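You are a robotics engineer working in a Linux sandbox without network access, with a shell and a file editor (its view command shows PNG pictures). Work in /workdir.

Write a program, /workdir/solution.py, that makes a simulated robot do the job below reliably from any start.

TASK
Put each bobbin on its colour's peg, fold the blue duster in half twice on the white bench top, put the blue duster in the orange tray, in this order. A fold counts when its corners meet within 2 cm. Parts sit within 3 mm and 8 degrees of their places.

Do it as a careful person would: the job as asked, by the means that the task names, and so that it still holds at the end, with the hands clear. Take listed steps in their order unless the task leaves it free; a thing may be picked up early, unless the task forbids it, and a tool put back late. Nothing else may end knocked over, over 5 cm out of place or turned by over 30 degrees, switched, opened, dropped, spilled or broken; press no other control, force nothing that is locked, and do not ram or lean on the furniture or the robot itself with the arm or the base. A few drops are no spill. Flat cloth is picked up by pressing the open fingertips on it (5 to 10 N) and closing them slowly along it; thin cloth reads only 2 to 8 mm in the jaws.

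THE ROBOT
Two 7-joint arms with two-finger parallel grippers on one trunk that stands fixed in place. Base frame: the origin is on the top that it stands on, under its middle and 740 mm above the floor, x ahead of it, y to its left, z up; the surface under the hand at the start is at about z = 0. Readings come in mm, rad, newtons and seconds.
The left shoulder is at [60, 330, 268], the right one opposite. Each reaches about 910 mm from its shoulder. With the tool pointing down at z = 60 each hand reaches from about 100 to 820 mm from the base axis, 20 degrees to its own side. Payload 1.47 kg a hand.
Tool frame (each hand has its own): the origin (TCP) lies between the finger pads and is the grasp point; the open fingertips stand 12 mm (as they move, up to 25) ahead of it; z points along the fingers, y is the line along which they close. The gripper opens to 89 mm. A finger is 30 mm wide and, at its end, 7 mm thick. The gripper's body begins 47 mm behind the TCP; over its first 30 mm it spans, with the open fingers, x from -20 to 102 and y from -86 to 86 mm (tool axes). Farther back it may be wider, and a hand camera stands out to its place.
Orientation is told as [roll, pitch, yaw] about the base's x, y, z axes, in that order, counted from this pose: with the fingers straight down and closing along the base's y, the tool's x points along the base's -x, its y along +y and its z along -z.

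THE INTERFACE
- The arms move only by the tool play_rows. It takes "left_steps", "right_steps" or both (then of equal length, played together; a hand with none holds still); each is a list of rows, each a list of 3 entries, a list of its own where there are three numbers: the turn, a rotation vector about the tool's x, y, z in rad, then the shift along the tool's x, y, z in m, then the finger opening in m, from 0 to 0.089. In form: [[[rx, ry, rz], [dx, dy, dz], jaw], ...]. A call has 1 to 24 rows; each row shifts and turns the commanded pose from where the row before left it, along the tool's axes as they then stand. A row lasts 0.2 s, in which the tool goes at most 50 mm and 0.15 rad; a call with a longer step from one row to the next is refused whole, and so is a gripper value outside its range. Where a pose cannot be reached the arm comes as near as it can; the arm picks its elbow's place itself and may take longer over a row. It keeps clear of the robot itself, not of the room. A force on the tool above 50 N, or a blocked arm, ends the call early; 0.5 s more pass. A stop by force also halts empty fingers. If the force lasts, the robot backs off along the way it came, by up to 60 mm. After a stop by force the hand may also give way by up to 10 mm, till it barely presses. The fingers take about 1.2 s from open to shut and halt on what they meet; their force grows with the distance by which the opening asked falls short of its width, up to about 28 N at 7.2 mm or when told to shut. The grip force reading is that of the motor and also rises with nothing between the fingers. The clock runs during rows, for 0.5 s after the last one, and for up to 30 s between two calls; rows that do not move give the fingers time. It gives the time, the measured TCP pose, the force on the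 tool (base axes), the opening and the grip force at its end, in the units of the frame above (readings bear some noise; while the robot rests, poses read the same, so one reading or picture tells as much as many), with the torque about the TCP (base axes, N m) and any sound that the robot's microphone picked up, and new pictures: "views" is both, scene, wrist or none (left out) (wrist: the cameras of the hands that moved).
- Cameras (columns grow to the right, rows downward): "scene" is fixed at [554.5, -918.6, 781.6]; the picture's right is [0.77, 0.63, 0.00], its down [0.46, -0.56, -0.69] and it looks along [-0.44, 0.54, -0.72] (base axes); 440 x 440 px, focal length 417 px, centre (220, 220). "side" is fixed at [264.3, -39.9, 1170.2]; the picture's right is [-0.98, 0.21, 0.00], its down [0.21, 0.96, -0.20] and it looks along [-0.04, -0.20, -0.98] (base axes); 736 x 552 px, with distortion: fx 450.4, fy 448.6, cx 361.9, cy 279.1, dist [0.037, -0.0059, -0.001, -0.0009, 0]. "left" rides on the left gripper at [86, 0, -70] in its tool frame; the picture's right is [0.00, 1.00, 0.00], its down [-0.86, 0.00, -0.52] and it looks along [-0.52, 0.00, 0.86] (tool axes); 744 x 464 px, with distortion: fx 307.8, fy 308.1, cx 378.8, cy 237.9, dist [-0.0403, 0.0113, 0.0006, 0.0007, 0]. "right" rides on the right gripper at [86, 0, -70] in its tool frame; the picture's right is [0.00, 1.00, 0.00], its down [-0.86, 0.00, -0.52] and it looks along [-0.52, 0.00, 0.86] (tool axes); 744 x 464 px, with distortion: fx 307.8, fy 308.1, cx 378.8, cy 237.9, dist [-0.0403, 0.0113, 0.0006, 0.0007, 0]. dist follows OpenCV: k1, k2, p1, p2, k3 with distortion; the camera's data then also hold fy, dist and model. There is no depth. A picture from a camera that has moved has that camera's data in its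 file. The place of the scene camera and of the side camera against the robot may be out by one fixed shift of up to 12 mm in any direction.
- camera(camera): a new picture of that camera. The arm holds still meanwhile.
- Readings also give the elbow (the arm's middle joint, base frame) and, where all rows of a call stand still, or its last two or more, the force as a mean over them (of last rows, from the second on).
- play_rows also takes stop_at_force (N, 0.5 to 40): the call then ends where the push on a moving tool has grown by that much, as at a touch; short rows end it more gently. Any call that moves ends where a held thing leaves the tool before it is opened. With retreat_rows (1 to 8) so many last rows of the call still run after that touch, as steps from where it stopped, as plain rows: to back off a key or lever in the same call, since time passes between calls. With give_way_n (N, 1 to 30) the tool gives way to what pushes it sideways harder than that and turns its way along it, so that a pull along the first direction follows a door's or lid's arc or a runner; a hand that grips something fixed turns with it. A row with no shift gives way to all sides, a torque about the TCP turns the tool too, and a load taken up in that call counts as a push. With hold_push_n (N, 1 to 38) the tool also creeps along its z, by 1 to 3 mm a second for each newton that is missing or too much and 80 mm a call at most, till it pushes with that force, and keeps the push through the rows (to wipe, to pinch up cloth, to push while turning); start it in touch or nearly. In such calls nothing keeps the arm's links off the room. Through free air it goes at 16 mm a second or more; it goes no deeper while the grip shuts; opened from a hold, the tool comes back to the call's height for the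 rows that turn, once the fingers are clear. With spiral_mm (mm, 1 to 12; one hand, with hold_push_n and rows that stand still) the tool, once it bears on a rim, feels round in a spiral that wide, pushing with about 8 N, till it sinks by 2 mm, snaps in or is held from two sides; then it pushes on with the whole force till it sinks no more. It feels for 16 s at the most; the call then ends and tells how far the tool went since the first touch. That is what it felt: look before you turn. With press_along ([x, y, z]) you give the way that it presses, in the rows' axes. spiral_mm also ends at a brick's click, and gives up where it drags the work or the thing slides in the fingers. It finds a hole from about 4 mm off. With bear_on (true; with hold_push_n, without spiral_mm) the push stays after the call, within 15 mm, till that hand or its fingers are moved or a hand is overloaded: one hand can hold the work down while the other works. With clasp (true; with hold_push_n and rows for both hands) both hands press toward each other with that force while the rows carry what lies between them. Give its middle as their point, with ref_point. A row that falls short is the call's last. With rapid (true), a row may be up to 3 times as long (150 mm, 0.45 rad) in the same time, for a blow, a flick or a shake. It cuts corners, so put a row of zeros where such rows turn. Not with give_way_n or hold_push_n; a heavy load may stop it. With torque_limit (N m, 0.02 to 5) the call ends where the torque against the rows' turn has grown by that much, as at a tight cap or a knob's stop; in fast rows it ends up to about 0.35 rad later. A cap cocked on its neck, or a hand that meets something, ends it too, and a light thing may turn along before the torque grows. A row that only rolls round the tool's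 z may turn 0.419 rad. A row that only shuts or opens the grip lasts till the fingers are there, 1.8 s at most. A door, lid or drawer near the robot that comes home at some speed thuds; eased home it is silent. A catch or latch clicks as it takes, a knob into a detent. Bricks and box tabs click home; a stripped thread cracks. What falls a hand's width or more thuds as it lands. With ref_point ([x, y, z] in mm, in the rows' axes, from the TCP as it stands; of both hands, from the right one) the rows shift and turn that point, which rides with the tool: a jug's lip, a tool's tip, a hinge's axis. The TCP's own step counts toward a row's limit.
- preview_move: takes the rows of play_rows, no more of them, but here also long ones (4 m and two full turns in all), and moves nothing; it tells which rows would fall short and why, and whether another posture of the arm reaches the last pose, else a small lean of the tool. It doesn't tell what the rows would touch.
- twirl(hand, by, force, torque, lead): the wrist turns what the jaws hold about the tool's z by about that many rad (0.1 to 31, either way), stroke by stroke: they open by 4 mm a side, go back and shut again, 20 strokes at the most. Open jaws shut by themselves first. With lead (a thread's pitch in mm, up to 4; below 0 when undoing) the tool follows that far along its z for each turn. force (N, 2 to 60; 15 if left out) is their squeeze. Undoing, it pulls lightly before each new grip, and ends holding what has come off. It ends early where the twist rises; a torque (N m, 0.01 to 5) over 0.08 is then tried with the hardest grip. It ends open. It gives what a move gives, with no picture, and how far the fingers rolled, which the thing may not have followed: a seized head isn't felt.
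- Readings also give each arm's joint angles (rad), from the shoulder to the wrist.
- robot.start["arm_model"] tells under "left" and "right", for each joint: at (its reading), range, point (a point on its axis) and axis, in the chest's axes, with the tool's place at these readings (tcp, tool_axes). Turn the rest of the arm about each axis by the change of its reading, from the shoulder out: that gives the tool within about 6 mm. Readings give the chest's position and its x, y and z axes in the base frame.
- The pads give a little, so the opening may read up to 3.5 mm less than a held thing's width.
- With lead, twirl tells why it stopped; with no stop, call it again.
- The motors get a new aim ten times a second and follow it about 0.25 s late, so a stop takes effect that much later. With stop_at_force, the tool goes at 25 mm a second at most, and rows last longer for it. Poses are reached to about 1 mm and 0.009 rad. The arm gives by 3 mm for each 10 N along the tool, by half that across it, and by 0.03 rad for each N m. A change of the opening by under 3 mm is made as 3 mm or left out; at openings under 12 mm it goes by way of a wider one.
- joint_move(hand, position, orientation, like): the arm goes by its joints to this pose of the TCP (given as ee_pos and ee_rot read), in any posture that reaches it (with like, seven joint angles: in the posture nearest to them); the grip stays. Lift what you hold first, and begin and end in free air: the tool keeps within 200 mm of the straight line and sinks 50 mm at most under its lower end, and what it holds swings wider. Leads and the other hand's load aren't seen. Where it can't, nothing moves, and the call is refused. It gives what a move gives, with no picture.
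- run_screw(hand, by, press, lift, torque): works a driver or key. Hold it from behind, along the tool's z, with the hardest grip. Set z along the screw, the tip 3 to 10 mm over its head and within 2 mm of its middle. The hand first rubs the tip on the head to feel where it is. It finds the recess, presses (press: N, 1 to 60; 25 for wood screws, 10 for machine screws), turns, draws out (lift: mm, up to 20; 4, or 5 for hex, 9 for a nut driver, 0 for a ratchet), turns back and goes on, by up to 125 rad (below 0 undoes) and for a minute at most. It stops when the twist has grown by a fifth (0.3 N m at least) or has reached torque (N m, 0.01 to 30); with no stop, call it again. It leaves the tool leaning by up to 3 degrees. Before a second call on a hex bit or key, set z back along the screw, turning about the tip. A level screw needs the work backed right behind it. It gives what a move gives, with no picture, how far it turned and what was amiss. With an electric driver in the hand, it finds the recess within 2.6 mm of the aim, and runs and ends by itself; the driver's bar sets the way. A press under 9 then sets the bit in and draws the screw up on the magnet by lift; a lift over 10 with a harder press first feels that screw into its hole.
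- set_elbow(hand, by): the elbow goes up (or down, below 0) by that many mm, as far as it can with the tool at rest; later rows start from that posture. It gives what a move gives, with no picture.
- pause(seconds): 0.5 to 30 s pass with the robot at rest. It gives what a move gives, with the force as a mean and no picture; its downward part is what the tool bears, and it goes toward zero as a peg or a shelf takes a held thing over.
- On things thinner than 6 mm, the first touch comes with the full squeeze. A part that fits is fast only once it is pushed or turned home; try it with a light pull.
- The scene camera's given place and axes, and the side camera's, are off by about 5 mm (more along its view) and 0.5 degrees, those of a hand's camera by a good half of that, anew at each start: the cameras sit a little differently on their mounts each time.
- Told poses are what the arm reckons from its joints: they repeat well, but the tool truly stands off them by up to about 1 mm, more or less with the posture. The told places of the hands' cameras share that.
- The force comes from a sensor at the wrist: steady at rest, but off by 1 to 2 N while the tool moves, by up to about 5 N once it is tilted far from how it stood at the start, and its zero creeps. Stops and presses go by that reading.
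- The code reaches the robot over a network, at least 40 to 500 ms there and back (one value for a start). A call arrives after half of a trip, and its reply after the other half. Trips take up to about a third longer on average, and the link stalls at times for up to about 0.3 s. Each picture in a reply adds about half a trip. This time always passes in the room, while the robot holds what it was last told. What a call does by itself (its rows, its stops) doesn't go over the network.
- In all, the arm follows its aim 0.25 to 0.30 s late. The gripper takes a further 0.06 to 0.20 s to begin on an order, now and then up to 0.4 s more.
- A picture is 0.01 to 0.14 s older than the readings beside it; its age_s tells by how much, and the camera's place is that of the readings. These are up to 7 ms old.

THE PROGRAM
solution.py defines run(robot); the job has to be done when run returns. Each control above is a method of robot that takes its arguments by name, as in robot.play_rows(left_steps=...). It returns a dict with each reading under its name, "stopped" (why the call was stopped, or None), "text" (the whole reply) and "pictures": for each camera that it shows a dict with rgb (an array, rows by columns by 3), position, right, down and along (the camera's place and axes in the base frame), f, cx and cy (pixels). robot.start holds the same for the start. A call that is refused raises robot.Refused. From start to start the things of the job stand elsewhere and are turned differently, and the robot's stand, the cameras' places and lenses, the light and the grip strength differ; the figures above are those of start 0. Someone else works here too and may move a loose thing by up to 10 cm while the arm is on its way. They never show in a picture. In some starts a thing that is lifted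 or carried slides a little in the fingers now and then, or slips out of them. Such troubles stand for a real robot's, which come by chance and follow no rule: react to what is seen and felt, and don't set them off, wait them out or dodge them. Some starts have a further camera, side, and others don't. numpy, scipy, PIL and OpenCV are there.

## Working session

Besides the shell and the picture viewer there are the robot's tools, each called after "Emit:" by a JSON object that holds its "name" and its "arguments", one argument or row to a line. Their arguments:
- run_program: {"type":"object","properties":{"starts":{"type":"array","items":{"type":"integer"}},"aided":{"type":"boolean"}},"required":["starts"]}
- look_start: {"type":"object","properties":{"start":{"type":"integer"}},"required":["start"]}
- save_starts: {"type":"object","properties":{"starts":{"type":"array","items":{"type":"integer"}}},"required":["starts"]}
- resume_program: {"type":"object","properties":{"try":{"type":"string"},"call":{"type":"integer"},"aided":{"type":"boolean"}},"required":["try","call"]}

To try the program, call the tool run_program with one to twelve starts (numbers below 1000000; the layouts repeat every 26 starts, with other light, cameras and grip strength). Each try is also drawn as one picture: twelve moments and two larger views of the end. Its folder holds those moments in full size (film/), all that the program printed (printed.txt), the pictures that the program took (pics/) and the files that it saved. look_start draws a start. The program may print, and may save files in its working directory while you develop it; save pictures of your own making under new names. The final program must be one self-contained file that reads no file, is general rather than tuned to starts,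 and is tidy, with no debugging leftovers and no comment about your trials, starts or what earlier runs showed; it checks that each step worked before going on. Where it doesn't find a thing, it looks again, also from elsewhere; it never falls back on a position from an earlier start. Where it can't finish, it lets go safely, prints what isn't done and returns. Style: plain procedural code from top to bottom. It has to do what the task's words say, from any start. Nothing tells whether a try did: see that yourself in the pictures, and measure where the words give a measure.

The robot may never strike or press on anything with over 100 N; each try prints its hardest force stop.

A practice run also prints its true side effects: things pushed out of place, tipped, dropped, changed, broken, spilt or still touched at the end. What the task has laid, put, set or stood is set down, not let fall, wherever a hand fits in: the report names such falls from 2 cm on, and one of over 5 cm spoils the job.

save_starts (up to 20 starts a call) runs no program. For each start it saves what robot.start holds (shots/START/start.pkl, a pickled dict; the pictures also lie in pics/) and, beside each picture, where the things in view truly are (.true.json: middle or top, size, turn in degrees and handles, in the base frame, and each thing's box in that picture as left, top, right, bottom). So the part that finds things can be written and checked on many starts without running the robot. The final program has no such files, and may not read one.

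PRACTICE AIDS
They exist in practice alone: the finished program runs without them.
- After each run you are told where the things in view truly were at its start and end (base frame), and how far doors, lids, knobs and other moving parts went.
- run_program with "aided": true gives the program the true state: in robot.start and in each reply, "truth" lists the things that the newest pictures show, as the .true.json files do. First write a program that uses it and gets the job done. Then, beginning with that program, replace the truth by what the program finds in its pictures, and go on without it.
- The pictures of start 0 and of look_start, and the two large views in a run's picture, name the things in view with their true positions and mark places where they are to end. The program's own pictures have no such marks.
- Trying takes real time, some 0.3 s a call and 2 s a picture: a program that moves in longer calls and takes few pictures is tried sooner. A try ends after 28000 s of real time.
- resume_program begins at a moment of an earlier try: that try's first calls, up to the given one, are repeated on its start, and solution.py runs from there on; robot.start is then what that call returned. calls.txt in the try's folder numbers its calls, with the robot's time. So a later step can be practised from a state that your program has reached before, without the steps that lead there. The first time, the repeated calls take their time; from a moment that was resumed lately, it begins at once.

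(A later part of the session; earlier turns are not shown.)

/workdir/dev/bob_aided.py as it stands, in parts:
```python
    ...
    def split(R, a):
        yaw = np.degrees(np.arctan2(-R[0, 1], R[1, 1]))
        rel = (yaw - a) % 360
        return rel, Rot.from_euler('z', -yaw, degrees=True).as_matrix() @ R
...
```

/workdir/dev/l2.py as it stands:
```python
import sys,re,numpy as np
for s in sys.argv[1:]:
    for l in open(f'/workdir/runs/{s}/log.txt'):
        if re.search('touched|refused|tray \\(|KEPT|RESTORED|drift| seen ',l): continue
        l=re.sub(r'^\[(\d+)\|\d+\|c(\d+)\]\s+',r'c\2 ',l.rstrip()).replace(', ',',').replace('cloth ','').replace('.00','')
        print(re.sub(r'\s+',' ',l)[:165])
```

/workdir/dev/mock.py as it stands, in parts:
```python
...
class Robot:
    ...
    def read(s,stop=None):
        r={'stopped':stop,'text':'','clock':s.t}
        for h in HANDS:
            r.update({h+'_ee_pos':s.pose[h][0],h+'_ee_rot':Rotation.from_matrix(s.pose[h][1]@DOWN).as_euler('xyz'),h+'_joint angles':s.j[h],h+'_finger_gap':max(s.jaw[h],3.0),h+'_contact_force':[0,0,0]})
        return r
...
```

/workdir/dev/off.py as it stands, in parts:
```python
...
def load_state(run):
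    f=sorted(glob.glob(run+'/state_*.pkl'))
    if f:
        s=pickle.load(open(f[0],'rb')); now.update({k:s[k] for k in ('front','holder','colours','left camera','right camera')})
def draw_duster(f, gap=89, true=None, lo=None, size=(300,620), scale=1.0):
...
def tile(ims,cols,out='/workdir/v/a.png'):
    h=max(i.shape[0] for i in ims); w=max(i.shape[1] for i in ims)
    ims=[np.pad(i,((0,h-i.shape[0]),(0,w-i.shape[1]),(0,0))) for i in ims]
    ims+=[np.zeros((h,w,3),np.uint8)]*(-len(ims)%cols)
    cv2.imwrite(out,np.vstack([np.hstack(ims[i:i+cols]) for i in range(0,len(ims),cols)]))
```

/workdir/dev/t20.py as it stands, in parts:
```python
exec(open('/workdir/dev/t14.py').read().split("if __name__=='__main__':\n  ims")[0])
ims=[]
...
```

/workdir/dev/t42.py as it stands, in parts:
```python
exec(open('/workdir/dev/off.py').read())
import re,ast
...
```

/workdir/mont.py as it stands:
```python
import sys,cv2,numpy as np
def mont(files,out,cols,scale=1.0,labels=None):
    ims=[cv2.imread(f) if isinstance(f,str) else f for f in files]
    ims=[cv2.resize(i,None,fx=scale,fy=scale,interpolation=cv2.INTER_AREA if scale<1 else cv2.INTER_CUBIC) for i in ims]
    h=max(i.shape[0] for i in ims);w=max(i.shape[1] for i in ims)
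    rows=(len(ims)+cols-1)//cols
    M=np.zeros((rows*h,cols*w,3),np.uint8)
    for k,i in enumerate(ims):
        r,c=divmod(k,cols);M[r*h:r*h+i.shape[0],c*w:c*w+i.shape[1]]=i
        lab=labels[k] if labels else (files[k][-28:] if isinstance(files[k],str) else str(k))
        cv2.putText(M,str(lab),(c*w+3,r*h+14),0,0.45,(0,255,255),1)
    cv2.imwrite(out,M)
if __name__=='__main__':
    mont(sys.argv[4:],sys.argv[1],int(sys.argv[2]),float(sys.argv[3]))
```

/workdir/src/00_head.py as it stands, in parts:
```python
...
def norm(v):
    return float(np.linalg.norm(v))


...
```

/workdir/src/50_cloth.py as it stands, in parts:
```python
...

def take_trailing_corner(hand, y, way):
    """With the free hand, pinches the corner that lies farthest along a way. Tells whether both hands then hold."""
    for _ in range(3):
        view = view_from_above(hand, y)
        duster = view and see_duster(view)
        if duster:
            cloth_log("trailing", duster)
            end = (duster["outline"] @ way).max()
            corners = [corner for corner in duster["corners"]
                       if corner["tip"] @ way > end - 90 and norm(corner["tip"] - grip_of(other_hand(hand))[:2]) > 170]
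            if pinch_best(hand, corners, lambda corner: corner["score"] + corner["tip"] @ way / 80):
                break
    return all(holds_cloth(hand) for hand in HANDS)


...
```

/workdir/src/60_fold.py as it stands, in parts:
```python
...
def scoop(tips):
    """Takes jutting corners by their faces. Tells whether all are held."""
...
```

```bash
cd /workdir && cat > dev/l5.py <<'EOF'
"""one line per round"""
import sys,re,glob,ast,numpy as np
def parse(l):
    m=re.search(r'cloth (\w+(?: \w+)?) (\(\(.*\)\)) ([\d.]+) top (\d+)(.*)',l)
    if not m: return None
    c=np.array(ast.literal_eval(m[2]),float); h={k:(np.array(ast.literal_eval(v),float),float(g)) for k,v,g in re.findall(r'([lr])=(\[[^\]]*\])/([\d.]+)',m[5])}
    return m[1],c,float(m[3]),h
def held(c,h,k):
    if k not in h: return k+'-'
    d=np.linalg.norm(c-h[k][0],axis=1); return f"{k}{d.argmin()}:{d.min():.0f}"+('J' if h[k][1]>8 else '' if h[k][1]>0.5 else 'E')
def pairs(c):
    D=np.linalg.norm(c[:,None,:2]-c[None,:,:2],axis=2)
    return min(((D[0,1],D[2,3]),(D[0,3],D[1,2])),key=sum)
for s in sys.argv[1:]:
  for d in sorted(glob.glob(f'/workdir/runs/{s}*')):
    print('==',d.split('/')[-1]); out=''
    for l in open(d+'/log.txt'):
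        p=parse(l); call=re.match(r'\[(\d+)\|\d+\|c(\d+)',l)
        if 'STOPPED' in l and out: out+=' !'+('slip' if 'left the tool' in l else 'stop')
        if 'CRASH' in l: out+=' CRASH'
        if 'KEPT folds' in l: out+=' F'+l.split('KEPT folds')[1][0]
        if '] ends ' in l: out+=' e('+','.join('-' if x.endswith('None') else x.split(', ')[-1].split('.')[0] for x in re.findall(r': (None|\([^)]*\d)\)?',l))+')'
        if not p: continue
        tag,c,op,h=p
        if tag=='survey':
            if out: print(out)
            out=f"{call[1]}s c{call[2]} {op:.2f}"
        elif tag.startswith('pinched'): out+=' '+held(c,h,tag[8])
        elif tag=='hanging': out+=' H'
        elif tag=='taut': out+=f" T{np.linalg.norm(h['l'][0]-h['r'][0]):.0f}"
        elif tag=='spread': out+=' S'
        elif tag=='scooped': out+=' scoop['+' '.join(held(c,h,k) for k in h)+']'
        elif tag in('placed','left','in tray'): out+=' %s(%.0f,%.0f|%.0f)'%(tag,*pairs(c),np.linalg.norm(c[:,None,:2]-c[None,:,:2],axis=2).max())
    print(out)
EOF
python3 dev/l5.py 040
```

```text
== 040_start104
218s c152 0.29 F0 r3:76 H
305s c207 0.48 F0
329s c229 0.48 F0 r3:15 H l1:6 T483 r2:3 T345 S
463s c296 0.79 F0 l1:50 r2:45 T339 S
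548s c345 0.73 F0 l0:1 r3:25 T354 S
632s c394 0.77 F0 e(3,3) e(1,-1) scoop[l1:24 r2:24] e(3,11) placed(7,5|378) left(3,10|384)
705s c441 0.47 F1 e(3,7) e(0,-2) e(-4,-3)
746s c473 0.42 F0 r3:145 H l0:22 T355 r2:31 T291 S
886s c547 0.36 F0
== 040_start106
200s c136 0.21 F0 r3:42 H l1:18 T423 r0:1 T284 S
355s c211 0.74 F0 l2:10 r3:2 T329 S
443s c260 0.78 F0 e(1,2) e(0,2) e(-1,0)
489s c292 0.76 F0 e(0,0) e(-2,-1) scoop[l1:27 r0:15] e(6,14) placed(24,8|386) left(28,6|386)
568s c339 0.43 F0 l2:6 r3:3 T337 S
657s c388 0.26 F0 r2:31 H l3:38 T295 r2:60 T267 S
806s c462 0.26 F0 r0:8 H l2:24 T452 r1:14 T312 S
958s c536 0.70 F0
== 040_start108

== 040_start109
192s c137 0.27 F0 r3:22 H l1:1 T487 r2:11 T314 S
349s c212 0.58 F0 l0:10 r3:30 T329 S
445s c261 0.72 F0 e(7,7) e(9,1) scoop[l1:24 r2:22] e(4,5) placed(18,8|384) left(8,7|382)
530s c309 0.43 F0 l0:3 r3:11 T333 S
625s c359 0.32 F0 r0:13 H l3:134 T357 r1:97 T323 S
781s c434 0.26 F0
812s c456 0.26 F0 r0:7 H l3:31 T346
928s c518 0.39 F0
== 040_start111
190s c136 0.19 F0 r2:41 H l0:9 T406 r3:15 T330 S
347s c211 0.55 F0 l0:11 r2:15 T353 S
437s c260 0.40 F0 r1:1 H l3:13 T487 r0:17 T323 S
589s c335 0.75 F0 r2:1 H l0:43 T485 r1:24J T273 S
734s c409 0.72 F0 r0:46 H l2:20 T449 r3:25 T328 S
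879s c483 0.78 F0
== 040_start113
224s c157 0.25 F0 r1:25 H l3:8 T341 r1:57 T337 S
365s c231 0.38 F0 r2:33 H l2:21 T348 r1:37 T333 S
502s c306 0.58 F0 r2:3 H l0:22 T386 r2:79 T354 S
652s c381 0.35 F0 r2:41 H l0:14 T473
756s c435 0.33 F0
== 040_start117
226s c175 0.23 F0 r3:7 H l1:4 T488 r0:1 T349 S
370s c250 0.79 F0 e(3,3) e(-3,0) scoop[l2:22 r3:25] e(7,2) placed(4,8|385) left(5,5|385)
451s c298 0.46 F1 e(5,2) e(4,1) e(2) scoop[l1:612J r1:18] e(1) l1:161J e(1,5) placed(4,14|14) left(9,5|17)
550s c360 0.24 F2 e(4,7) e(4,6) scoop[l2:161 r0:18] in tray(5,5|17) left(9,3|21)
630s c405 0.23 F2 e(4,7) e(9,7) e(8,8)
700s c450 0.22 F0 r0:133 H l3:15 T364 r0:7 T330 S
864s c525 0.68 F0 e(2,1) e(1,1) scoop[l2:22 r1:10] e(12,-)
943s c568 0.39 F0
== 040_start119
207s c155 0.21 F0 r3:22 H l1:3 T488 r0:2 T340 S
339s c227 0.76 F0 e(1,7) e(-1,-2) scoop[l2:24 r3:27] e(9,3) placed(4,7|386) left(13,9|388)
417s c275 0.49 F1 e(5,2) e(3,-1) e(4) scoop[l2:612J r1:15] e(1) l1:162J e(-1,4) placed(5,9|18) left(13,1|15)
505s c335 0.26 F2 e(7,4) e(2,2) scoop[l1:174 r0:16] !stop
576s c372 0.17 F0 r1:183 H l0:9 T249 r2:11 T318 S
715s c445 0.37 F0 r0:11 H l2:21J T488 r3:22 T321 S
856s c519 0.70 F0
== 040_start121
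221s c157 0.25 F0 r1:23 H l3:17 T437 r1:55 T354 S
381s c232 0.29 F0 r0:47 H l2:30 T161 r3:62 T233 S
540s c306 0.24 F0 r3:101 H l2:73 T288 r0:72 T245 S
698s c382 0.19 F0
== 040_start124
275s c149 0.26 F0 r3:15 H l1:9 T488 r2:6 T351 S
442s c223 0.83 F0 r0:1 H l2:35 T488 r1:16 T305 S
597s c287 0.53 F0 e(-,5)
627s c303 0.53 F0 e(-,5)
657s c319 0.53 F0 e(-,5)
688s c335 0.53 F0 e(-,5)
718s c351 0.53 F0 e(-,6)
749s c367 0.53 F0 e(-,5)
780s c383 0.53 F0 e(-,5)
810s c399 0.53 F0 e(-,5)
840s c415 0.53 F0 e(-,5)
870s c431 0.53 F0 e(-,5)
900s c447 0.53 F0 e(-,5)
930s c463 0.53 F0 e(-,5)
961s c479 0.53 F0 e(-,5)
991s c495 0.53 F0 e(-,5)
1021s c511 0.53 F0 e(-,5)
1052s c527 0.53 F0 e(-,5)
1082s c543 0.53 F0 e(-,5)
1112s c559 0.53 F0 e(-,5)
1142s c575 0.53 F0 e(-,5)
1173s c591 0.53 F0 e(-,5)
1203s c607 0.53 F0 e(-,5)
1234s c623 0.53 F0 e(-,5)
1265s c639 0.53 F0 e(-,5)
1296s c655 0.53 F0 e(-,5)
1328s c671 0.53 F0 e(-,5)
1359s c687 0.53 F0 e(-,5)
1390s c703 0.53 F0 e(-,5)
1422s c719 0.53 F0
== 040_start126
261s c188 0.24 F0 r3:25 H l1:2 T486 r0:2 T344 S
404s c263 0.79 F0 e(2,1) e(-3,3) scoop[l2:24 r3:25] e(13,4) placed(6,6|375) left(8,1|379)
485s c311 0.47 F1 e(11,3) e(2,7) e(9) scoop[l1:611J r1:24] e(2) l1:163J e(1,11) placed(2,15|17) left(5,25|29)
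584s c374 0.24 F2 e(3,15) e(3,7) e(3,7)
631s c407 0.23 F2 e(3,10) e(0,3) scoop[l2:158 r3:9J] in tray(7,19|22) left(17,14|42)
711s c452 0.23 F2
== 040_start128
172s c137 0.24 F0 r1:4 H l3:23 T395 r2:1 T328 S
306s c211 0.43 F0
338s c236 0.43 F0 r1:5 H l3:17 T415 r2:1 T351 S
482s c310 0.56 F0
512s c334 0.56 F0 r1:9 H l3:3 T488 r0:51 T352 S
653s c409 0.59 F0 r2:1 H l0:6 T487 r2:69 T354 S
794s c484 0.43 F0
```

```bash
cd /workdir && cat dev/pk.py; cat dev/off.py; python3 dev/pk.py 040_start121 | head -50; python3 dev/l2.py 040_start121 | sed -n '/survey/,$p' | head -40
```

```text
"""pk.py RUN call[:x,y,w] ... the picture returned by that call (log numbering)"""
import sys,glob,cv2,numpy as np
run='/workdir/runs/'+sys.argv[1]
L=[l.split() for l in open(run+'/cams.txt')]
fs=sorted(glob.glob(run+'/pics/*.png'),key=lambda f:int(f.split('/')[-1].split('_')[0]))[-len(L):]
if len(sys.argv)==2: print(' '.join(l[1]+l[2][0] for l in L)); sys.exit()
ims=[]
for a in sys.argv[2:]:
    c,*z=a.split(':'); k=max(i for i,l in enumerate(L) if int(l[1])<=int(c)); im=cv2.imread(fs[k])
    if z:
        x,y,w=map(int,z[0].split(',')); im=cv2.getRectSubPix(im,(w,int(w*0.75)),(x,y))
    s=min(520/im.shape[1],390/im.shape[0]); im=cv2.resize(im,None,fx=s,fy=s,interpolation=cv2.INTER_CUBIC)
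    im=np.clip(255*(im/255.)**0.8*1.1,0,255).astype(np.uint8); cv2.putText(im,L[k][1],(4,16),0,0.6,(0,0,255),1); ims.append(im)
H=max(i.shape[0] for i in ims); ims=[np.pad(i,((0,H-i.shape[0]),(0,520-i.shape[1]),(0,0))) for i in ims]
n=2 if len(ims)==4 else min(3,len(ims)); ims+=[ims[0]*0]*(-len(ims)%n)
cv2.imwrite('/workdir/v/a.png',np.vstack([np.hstack(ims[i:i+n]) for i in range(0,len(ims),n)]))
import sys, glob, json, pickle, os
src=''.join(open(f).read() for f in sorted(glob.glob('/workdir/src/*.py')))
def trace(*a): print(*a)
exec(src)
np.set_printoptions(precision=2,suppress=True,linewidth=200)
read_arm_model(pickle.load(open('/workdir/shots/0/start.pkl','rb')))
now['front']=500.0
def truth(i):
    T = {}
    for j in (i%26, i%26 + 26):
        for f in glob.glob(f'/workdir/shots/{j}/pics/*.true.json'):
            for t in json.load(open(f))['things']: T[t['name']] = t
    return T
def loadview(f, gap=89, corr=np.zeros(6)):
    c = json.load(open(f.replace('.png', '.json')))
    c['rgb'] = cv2.imread(f)[:, :, ::-1].copy()
    v = corrected(c, corr)
    if 'scene' in f or 'side' in f:
        v['free']=np.full(c['rgb'].shape[:2],255,np.uint8); return v
    cam=np.array([[0,1,0],[-0.8554,0,-0.518],[-0.518,0,0.8554]]).T
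    R=v['frame']@cam.T; p=v['place']-R@[86,0,-70]
    now['reading']={'right_ee_pos':p,'right_ee_rot':Rotation.from_matrix(R@DOWN).as_euler('xyz'),'right_finger_gap':gap}
    v['free']=free_of_fingers(v,'right'); v['tcp']=p; v['tool']=R
    return v
sys.path.insert(0,'/workdir')
from mont import mont
def load_state(run):
    f=sorted(glob.glob(run+'/state_*.pkl'))
    if f:
        s=pickle.load(open(f[0],'rb')); now.update({k:s[k] for k in ('front','holder','colours','left camera','right camera')})
def draw_duster(f, gap=89, true=None, lo=None, size=(300,620), scale=1.0):
    hand='left' if 'left' in f else 'right'
    v=loadview(f,gap,now.get(hand+' camera',np.zeros(6))); d=see_duster(v)
    mid=d['middle'] if d else v['tcp'][:2]
    lo=mid-np.array(size)/2 if lo is None else np.array(lo,float)
    xy=grid(lo,lo+np.array(size)-0.01,1/scale); c,seen=sample(v,xy,3.0)
    im=np.ascontiguousarray(np.clip(c[...,::-1]*1.2,0,255).astype(np.uint8))
    px=lambda p:(int(round((p[1]-lo[1])*scale)),int(round((p[0]-lo[0])*scale)))
    if d:
        for p,h in zip(d['outline'][::2],d['hidden'][::2]): cv2.circle(im,px(p),0,(0,0,0) if h else (0,255,255),-1)
        for k in d['corners']:
            col=(0,200,0) if k['score']>0.35 else (0,0,255)
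            if k['score']>0.1:
                for e,l in zip(k['edges'],k['lengths']): cv2.line(im,px(k['tip']),px(k['tip']+e*l),col,1)
            cv2.putText(im,'%d'%(100*k['score']),px(k['tip']-k['inward']*14+vec(4,-8)),0,0.45,col,1)
    for t in (true if true is not None else []): cv2.circle(im,px(t),4+int(min(t[2],60)/6),(255,0,255),1)
    cv2.putText(im,f.split('runs/')[-1].replace('/pics','').replace('start',''),(2,12),0,0.4,(0,0,0),1)
    return im,d
def tile(ims,cols,out='/workdir/v/a.png'):
    h=max(i.shape[0] for i in ims); w=max(i.shape[1] for i in ims)
    ims=[np.pad(i,((0,h-i.shape[0]),(0,w-i.shape[1]),(0,0))) for i in ims]
    ims+=[np.zeros((h,w,3),np.uint8)]*(-len(ims)%cols)
    cv2.imwrite(out,np.vstack([np.hstack(ims[i:i+cols]) for i in range(0,len(ims),cols)]))
5r 7r 10r 14r 16r 18r 21r 23r 30r 32r 36r 39r 41r 48r 50r 54r 57r 59r 66r 68r 73r 76r 78r 85r 87r 91r 94r 96r 104r 106r 109r 111r 113r 116r 118r 125r 127r 131r 134r 136r 143r 145r 149r 153l 157r 160r 167s 170s 175l 178l 185s 188s 195r 198r 205s 208s 213s 221r 223r 225r 227r 229r 232r 235r 242s 246s 251l 254l 261s 264s 271r 274r 281s 284s 289s 296r 298r 300r 302r 304r 306r 309r 316s 320s 325l 328l 335s 338s 345r 348r 355s 358s 363s 371r 373r 375r 377r 379r 382r
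c5 survey right 511.50 1053 ([ 210. -520. 165.],(blue,green,yellow,white,red,black),0.44)
c7 survey right 511.50 1053 ([ 166. -544. 75.],(red,white,green,blue,black,yellow),0.97)
c10 survey right 511.50 1053 ([ 106. -520. 72.],(blue,black,yellow,white,green,red),0.40)
c14 holder [ 166.7 -542.3 74.6] 354
c16 holder [ 165. -543.5 74.4] 332
c18 holder [ 167.8 -546.6 74.4] 359
c18 calibration [-3.1 -2.3 -1.2 -0.3 0.3 -0.2] [ 168.1 -544.2 74.7] 0.15
c18 spots {red: [ 318.9 -591.7 0. ],yellow: [ 448.9 -399.1 0. ],green: [ 358.9 -513.3 0. ],blue: [ 435.4 -623.1 0. ],white: [ 400.4 -743. 0. ],black: [ 439. -508.6 0
c18 bobbin red [ 318.9 -591.7 0. ] pitch 0
c21 take red [ 318.9 -591.7 0. ] ([ 317.8 -592. 0. ],0.90)
c23 take red [ 317.8 -592. 0. ] ([ 317.9 -591.8 0. ],0.86)
c25 skim [ 317.4 -592. 53.4] [ 266.1 -623.1 53.4] 83.26
c27 lifted 40.80
c30 holder [ 167.8 -544.3 74.7] 120
c32 holder [ 167.6 -544.3 74.7] 109
c32 truth over peg (183,-617,88) 0 peg [ 182.5 -618.9] H (167,-542,24) 75
c33 lowered [-0.2 0.3 0.3] (-0.80,2.40,3.50)
c36 seated red ([ 182.4 -619.5],0.96) [ 182.5 -618.9]
c36 bobbin green [ 358.9 -513.3 0. ] pitch -8
c39 take green [ 358.9 -513.3 0. ] ([ 358.9 -513.5 0. ],0.86)
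c41 take green [ 358.9 -513.5 0. ] ([ 358.4 -513.6 0. ],0.81)
c43 skim [ 357.9 -513.1 52.8] [ 298.9 -502.3 52.8] 81.81
c45 lifted 40.80
c48 holder [ 168.2 -543.6 74.8] 280
c50 holder [ 168.3 -543.7 74.8] 270
c50 truth over peg (218,-486,89) 0 peg [ 219. -487.] H (167,-542,24) 75
c51 lowered [0.2 0.5 0.2] (-0.20,-0.10,-1.90)
c54 seated green ([ 219.7 -487.3],0.85) [ 219. -487.]
c54 bobbin black [ 439. -508.6 0. ] pitch 0
c57 take black [ 439. -508.6 0. ] ([ 438.5 -509. 0. ],0.77)
c59 take black [ 438.5 -509. 0. ] ([ 438.2 -509. 0. ],0.50)
c61 skim [ 438. -508.1 53.5] [ 285.8 -579.2 53.5] 156.69
c63 lifted 40.80
c66 holder [ 167.9 -544. 74.8] 261
c68 holder [ 168.2 -544.2 74.8] 257
c68 truth over peg (134,-534,88) 0 peg [ 135.4 -535.3] H (167,-542,24) 75
c69 lowered [ 0.4 0.1 22.8] (-0.20,0.30,-2.10)
c70 STOPPED play_rows stopped in row 3 (right hand): it sank and bears again,or is held from two sides; the commanded pose is now t (379.50,446.40,399.90) (0.30,-0.4
c70 spiral [-0.3 1.4 1.2]
c73 seated black ([ 135.8 -535.8],0.52) [ 135.4 -535.3]
```

```bash
cd /workdir && cat > dev/sv.py <<'EOF'
"""sv.py RUN [start:call ...]  rectified survey pictures with the true corners"""
exec(open('/workdir/dev/off.py').read())
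import re,ast
def trace(*a): pass
def entries(run,tags):
    L=[l.split() for l in open(run+'/cams.txt')]
    fs=sorted(glob.glob(run+'/pics/*.png'),key=lambda f:int(f.split('/')[-1].split('_')[0]))[-len(L):]
    for l in open(run+'/log.txt'):
        m=re.match(r'\[.*\|c(\d+)\]\s+cloth (\w+) (\(\(.*?\)\))',l)
        if m and m[2] in tags:
            c=int(m[1]); ks=[j for j,x in enumerate(L) if int(x[1])<=c and x[2]!='scene']; k=ks[-1]
            yield c,fs[k],float(L[k][3+(L[k][2]=='right')]),np.array(ast.literal_eval(m[3]),float)
if __name__=='__main__':
    ims=[]; sc=float(os.environ.get('SC',0.6)); cols=int(os.environ.get('COLS',4))
    for a in sys.argv[2:]:
        st,*calls=a.split(':'); run=f'/workdir/runs/{sys.argv[1]}_start{st}'; load_state(run)
        for i,(c,f,gap,T) in enumerate(entries(run,('survey','trailing') if calls else ('survey',))):
            if (calls and str(c) not in calls[0].split(',')) or (not calls and i==0): continue
            im,d=draw_duster(f,gap,T,size=(400,560),scale=sc); im[:16]=255; cv2.putText(im,f'{st} c{c}',(2,12),0,0.45,(0,0,255),1); ims.append(im)
    tile(ims,cols)
EOF
python3 dev/sv.py 040 104:296,345,394 106:211,260 109:212,261 111:211,335,409,483 117:250 119:227 124:223,287 126:263
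```

```text
Traceback (most recent call last):
  File "/workdir/dev/sv.py", line 19, in <module>
    im,d=draw_duster(f,gap,T,size=(400,560),scale=sc); im[:16]=255; cv2.putText(im,f'{st} c{c}',(2,12),0,0.45,(0,0,255),1); ims.append(im)
         ~~~~~~~~~~~^^^^^^^^^^^^^^^^^^^^^^^^^^^^^^^^^
  File "<string>", line 46, in draw_duster
cv2.error: OpenCV(4.12.0) /io/opencv/modules/imgproc/src/drawing.cpp:1912: error: (-215:Assertion failed) radius >= 0 && thickness <= MAX_THICKNESS && 0 <= shift && shift <= XY_SHIFT in function 'circle'
```

View /workdir/v/a.png

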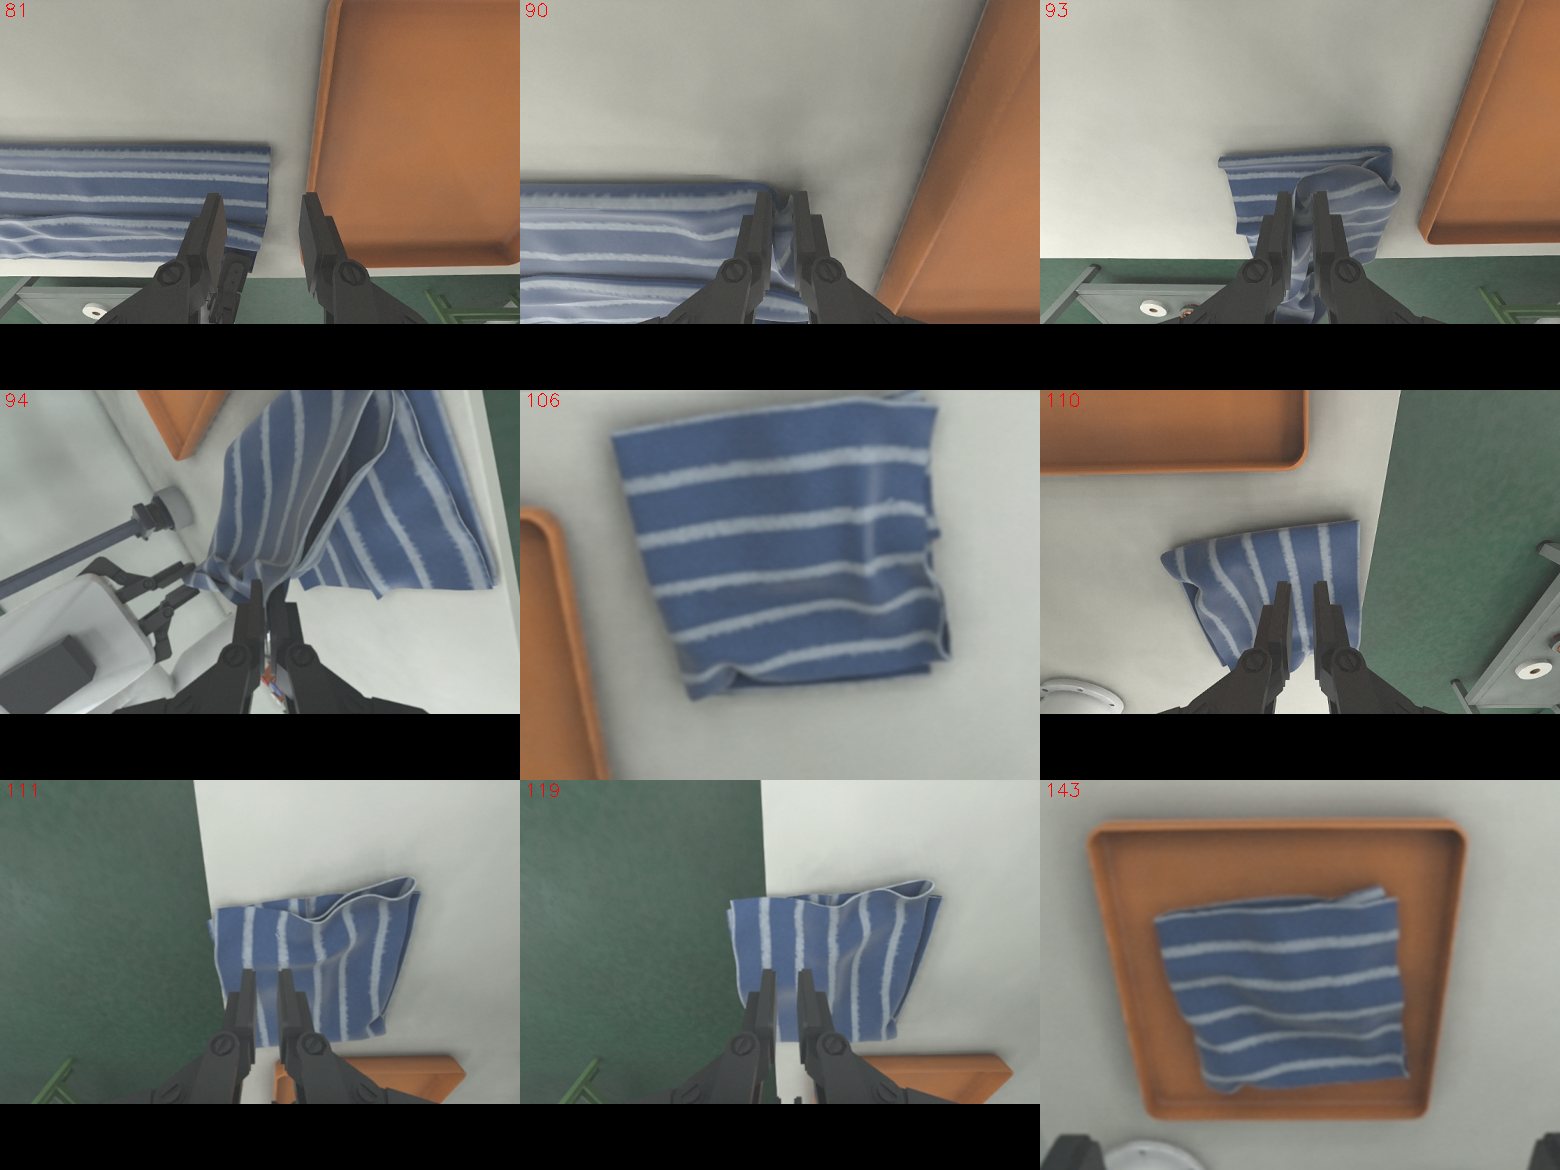

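```bash
cd /workdir && sed -i 's/4+int(min(t\[2\],60)\/6)/4+int(np.clip(t[2],0,60)\/6)/' dev/off.py && python3 dev/sv.py 040 104:296,345,394 106:211,260 109:212,261 111:211,335,409,483 117:250 119:227 124:223,287 126:263
```

```text
(no output)
```

View /workdir/v/a.png

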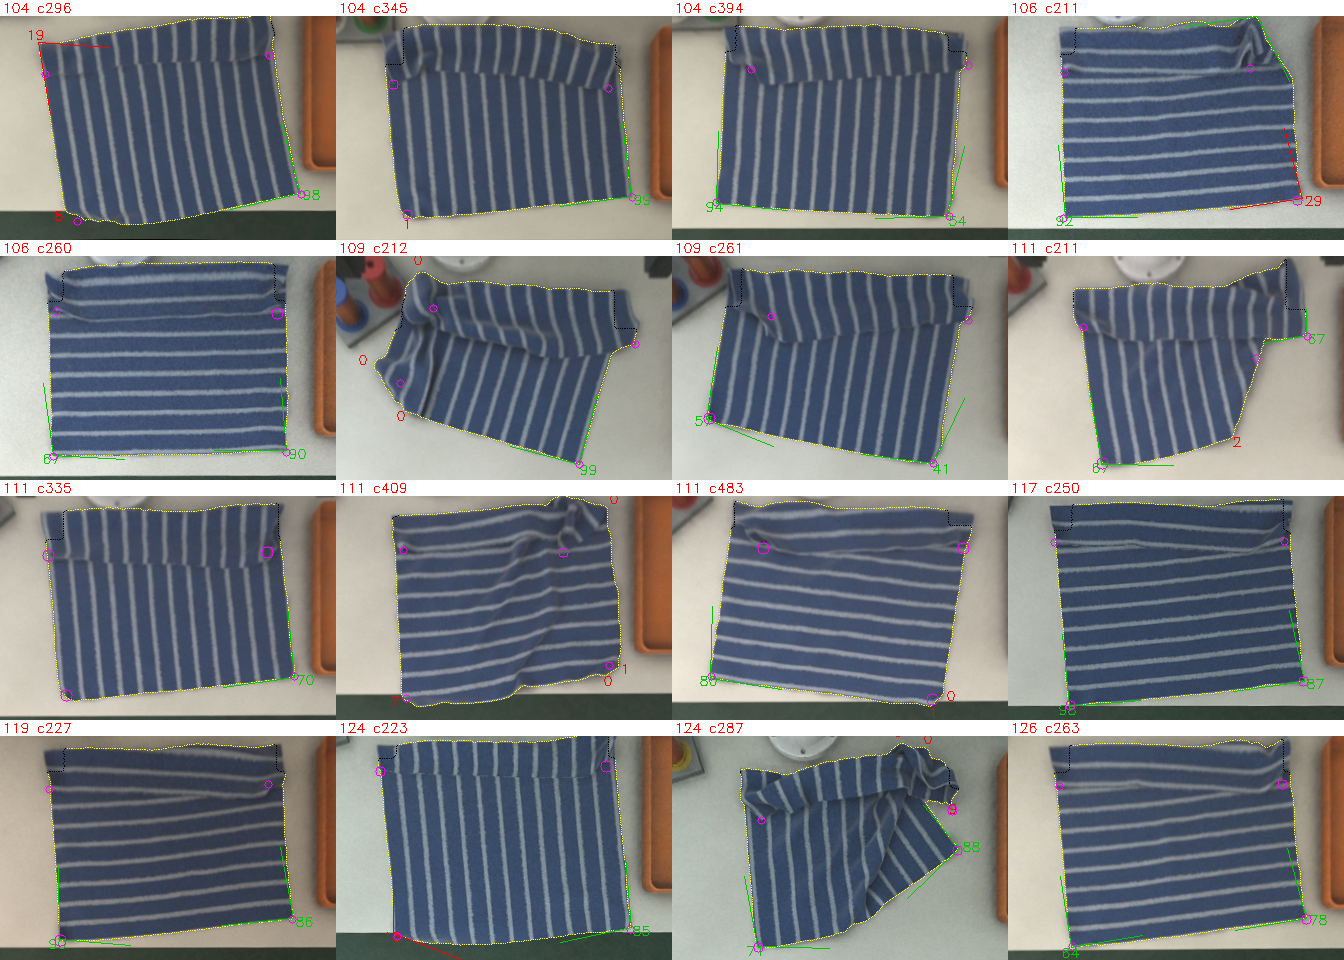

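```bash
cd /workdir && python3 dev/sv.py 040 113:231,306,381,435 121:232,306,382 128:211,310,409,484 106:388,462,536 109:359,434
```

```text
(no output)
```

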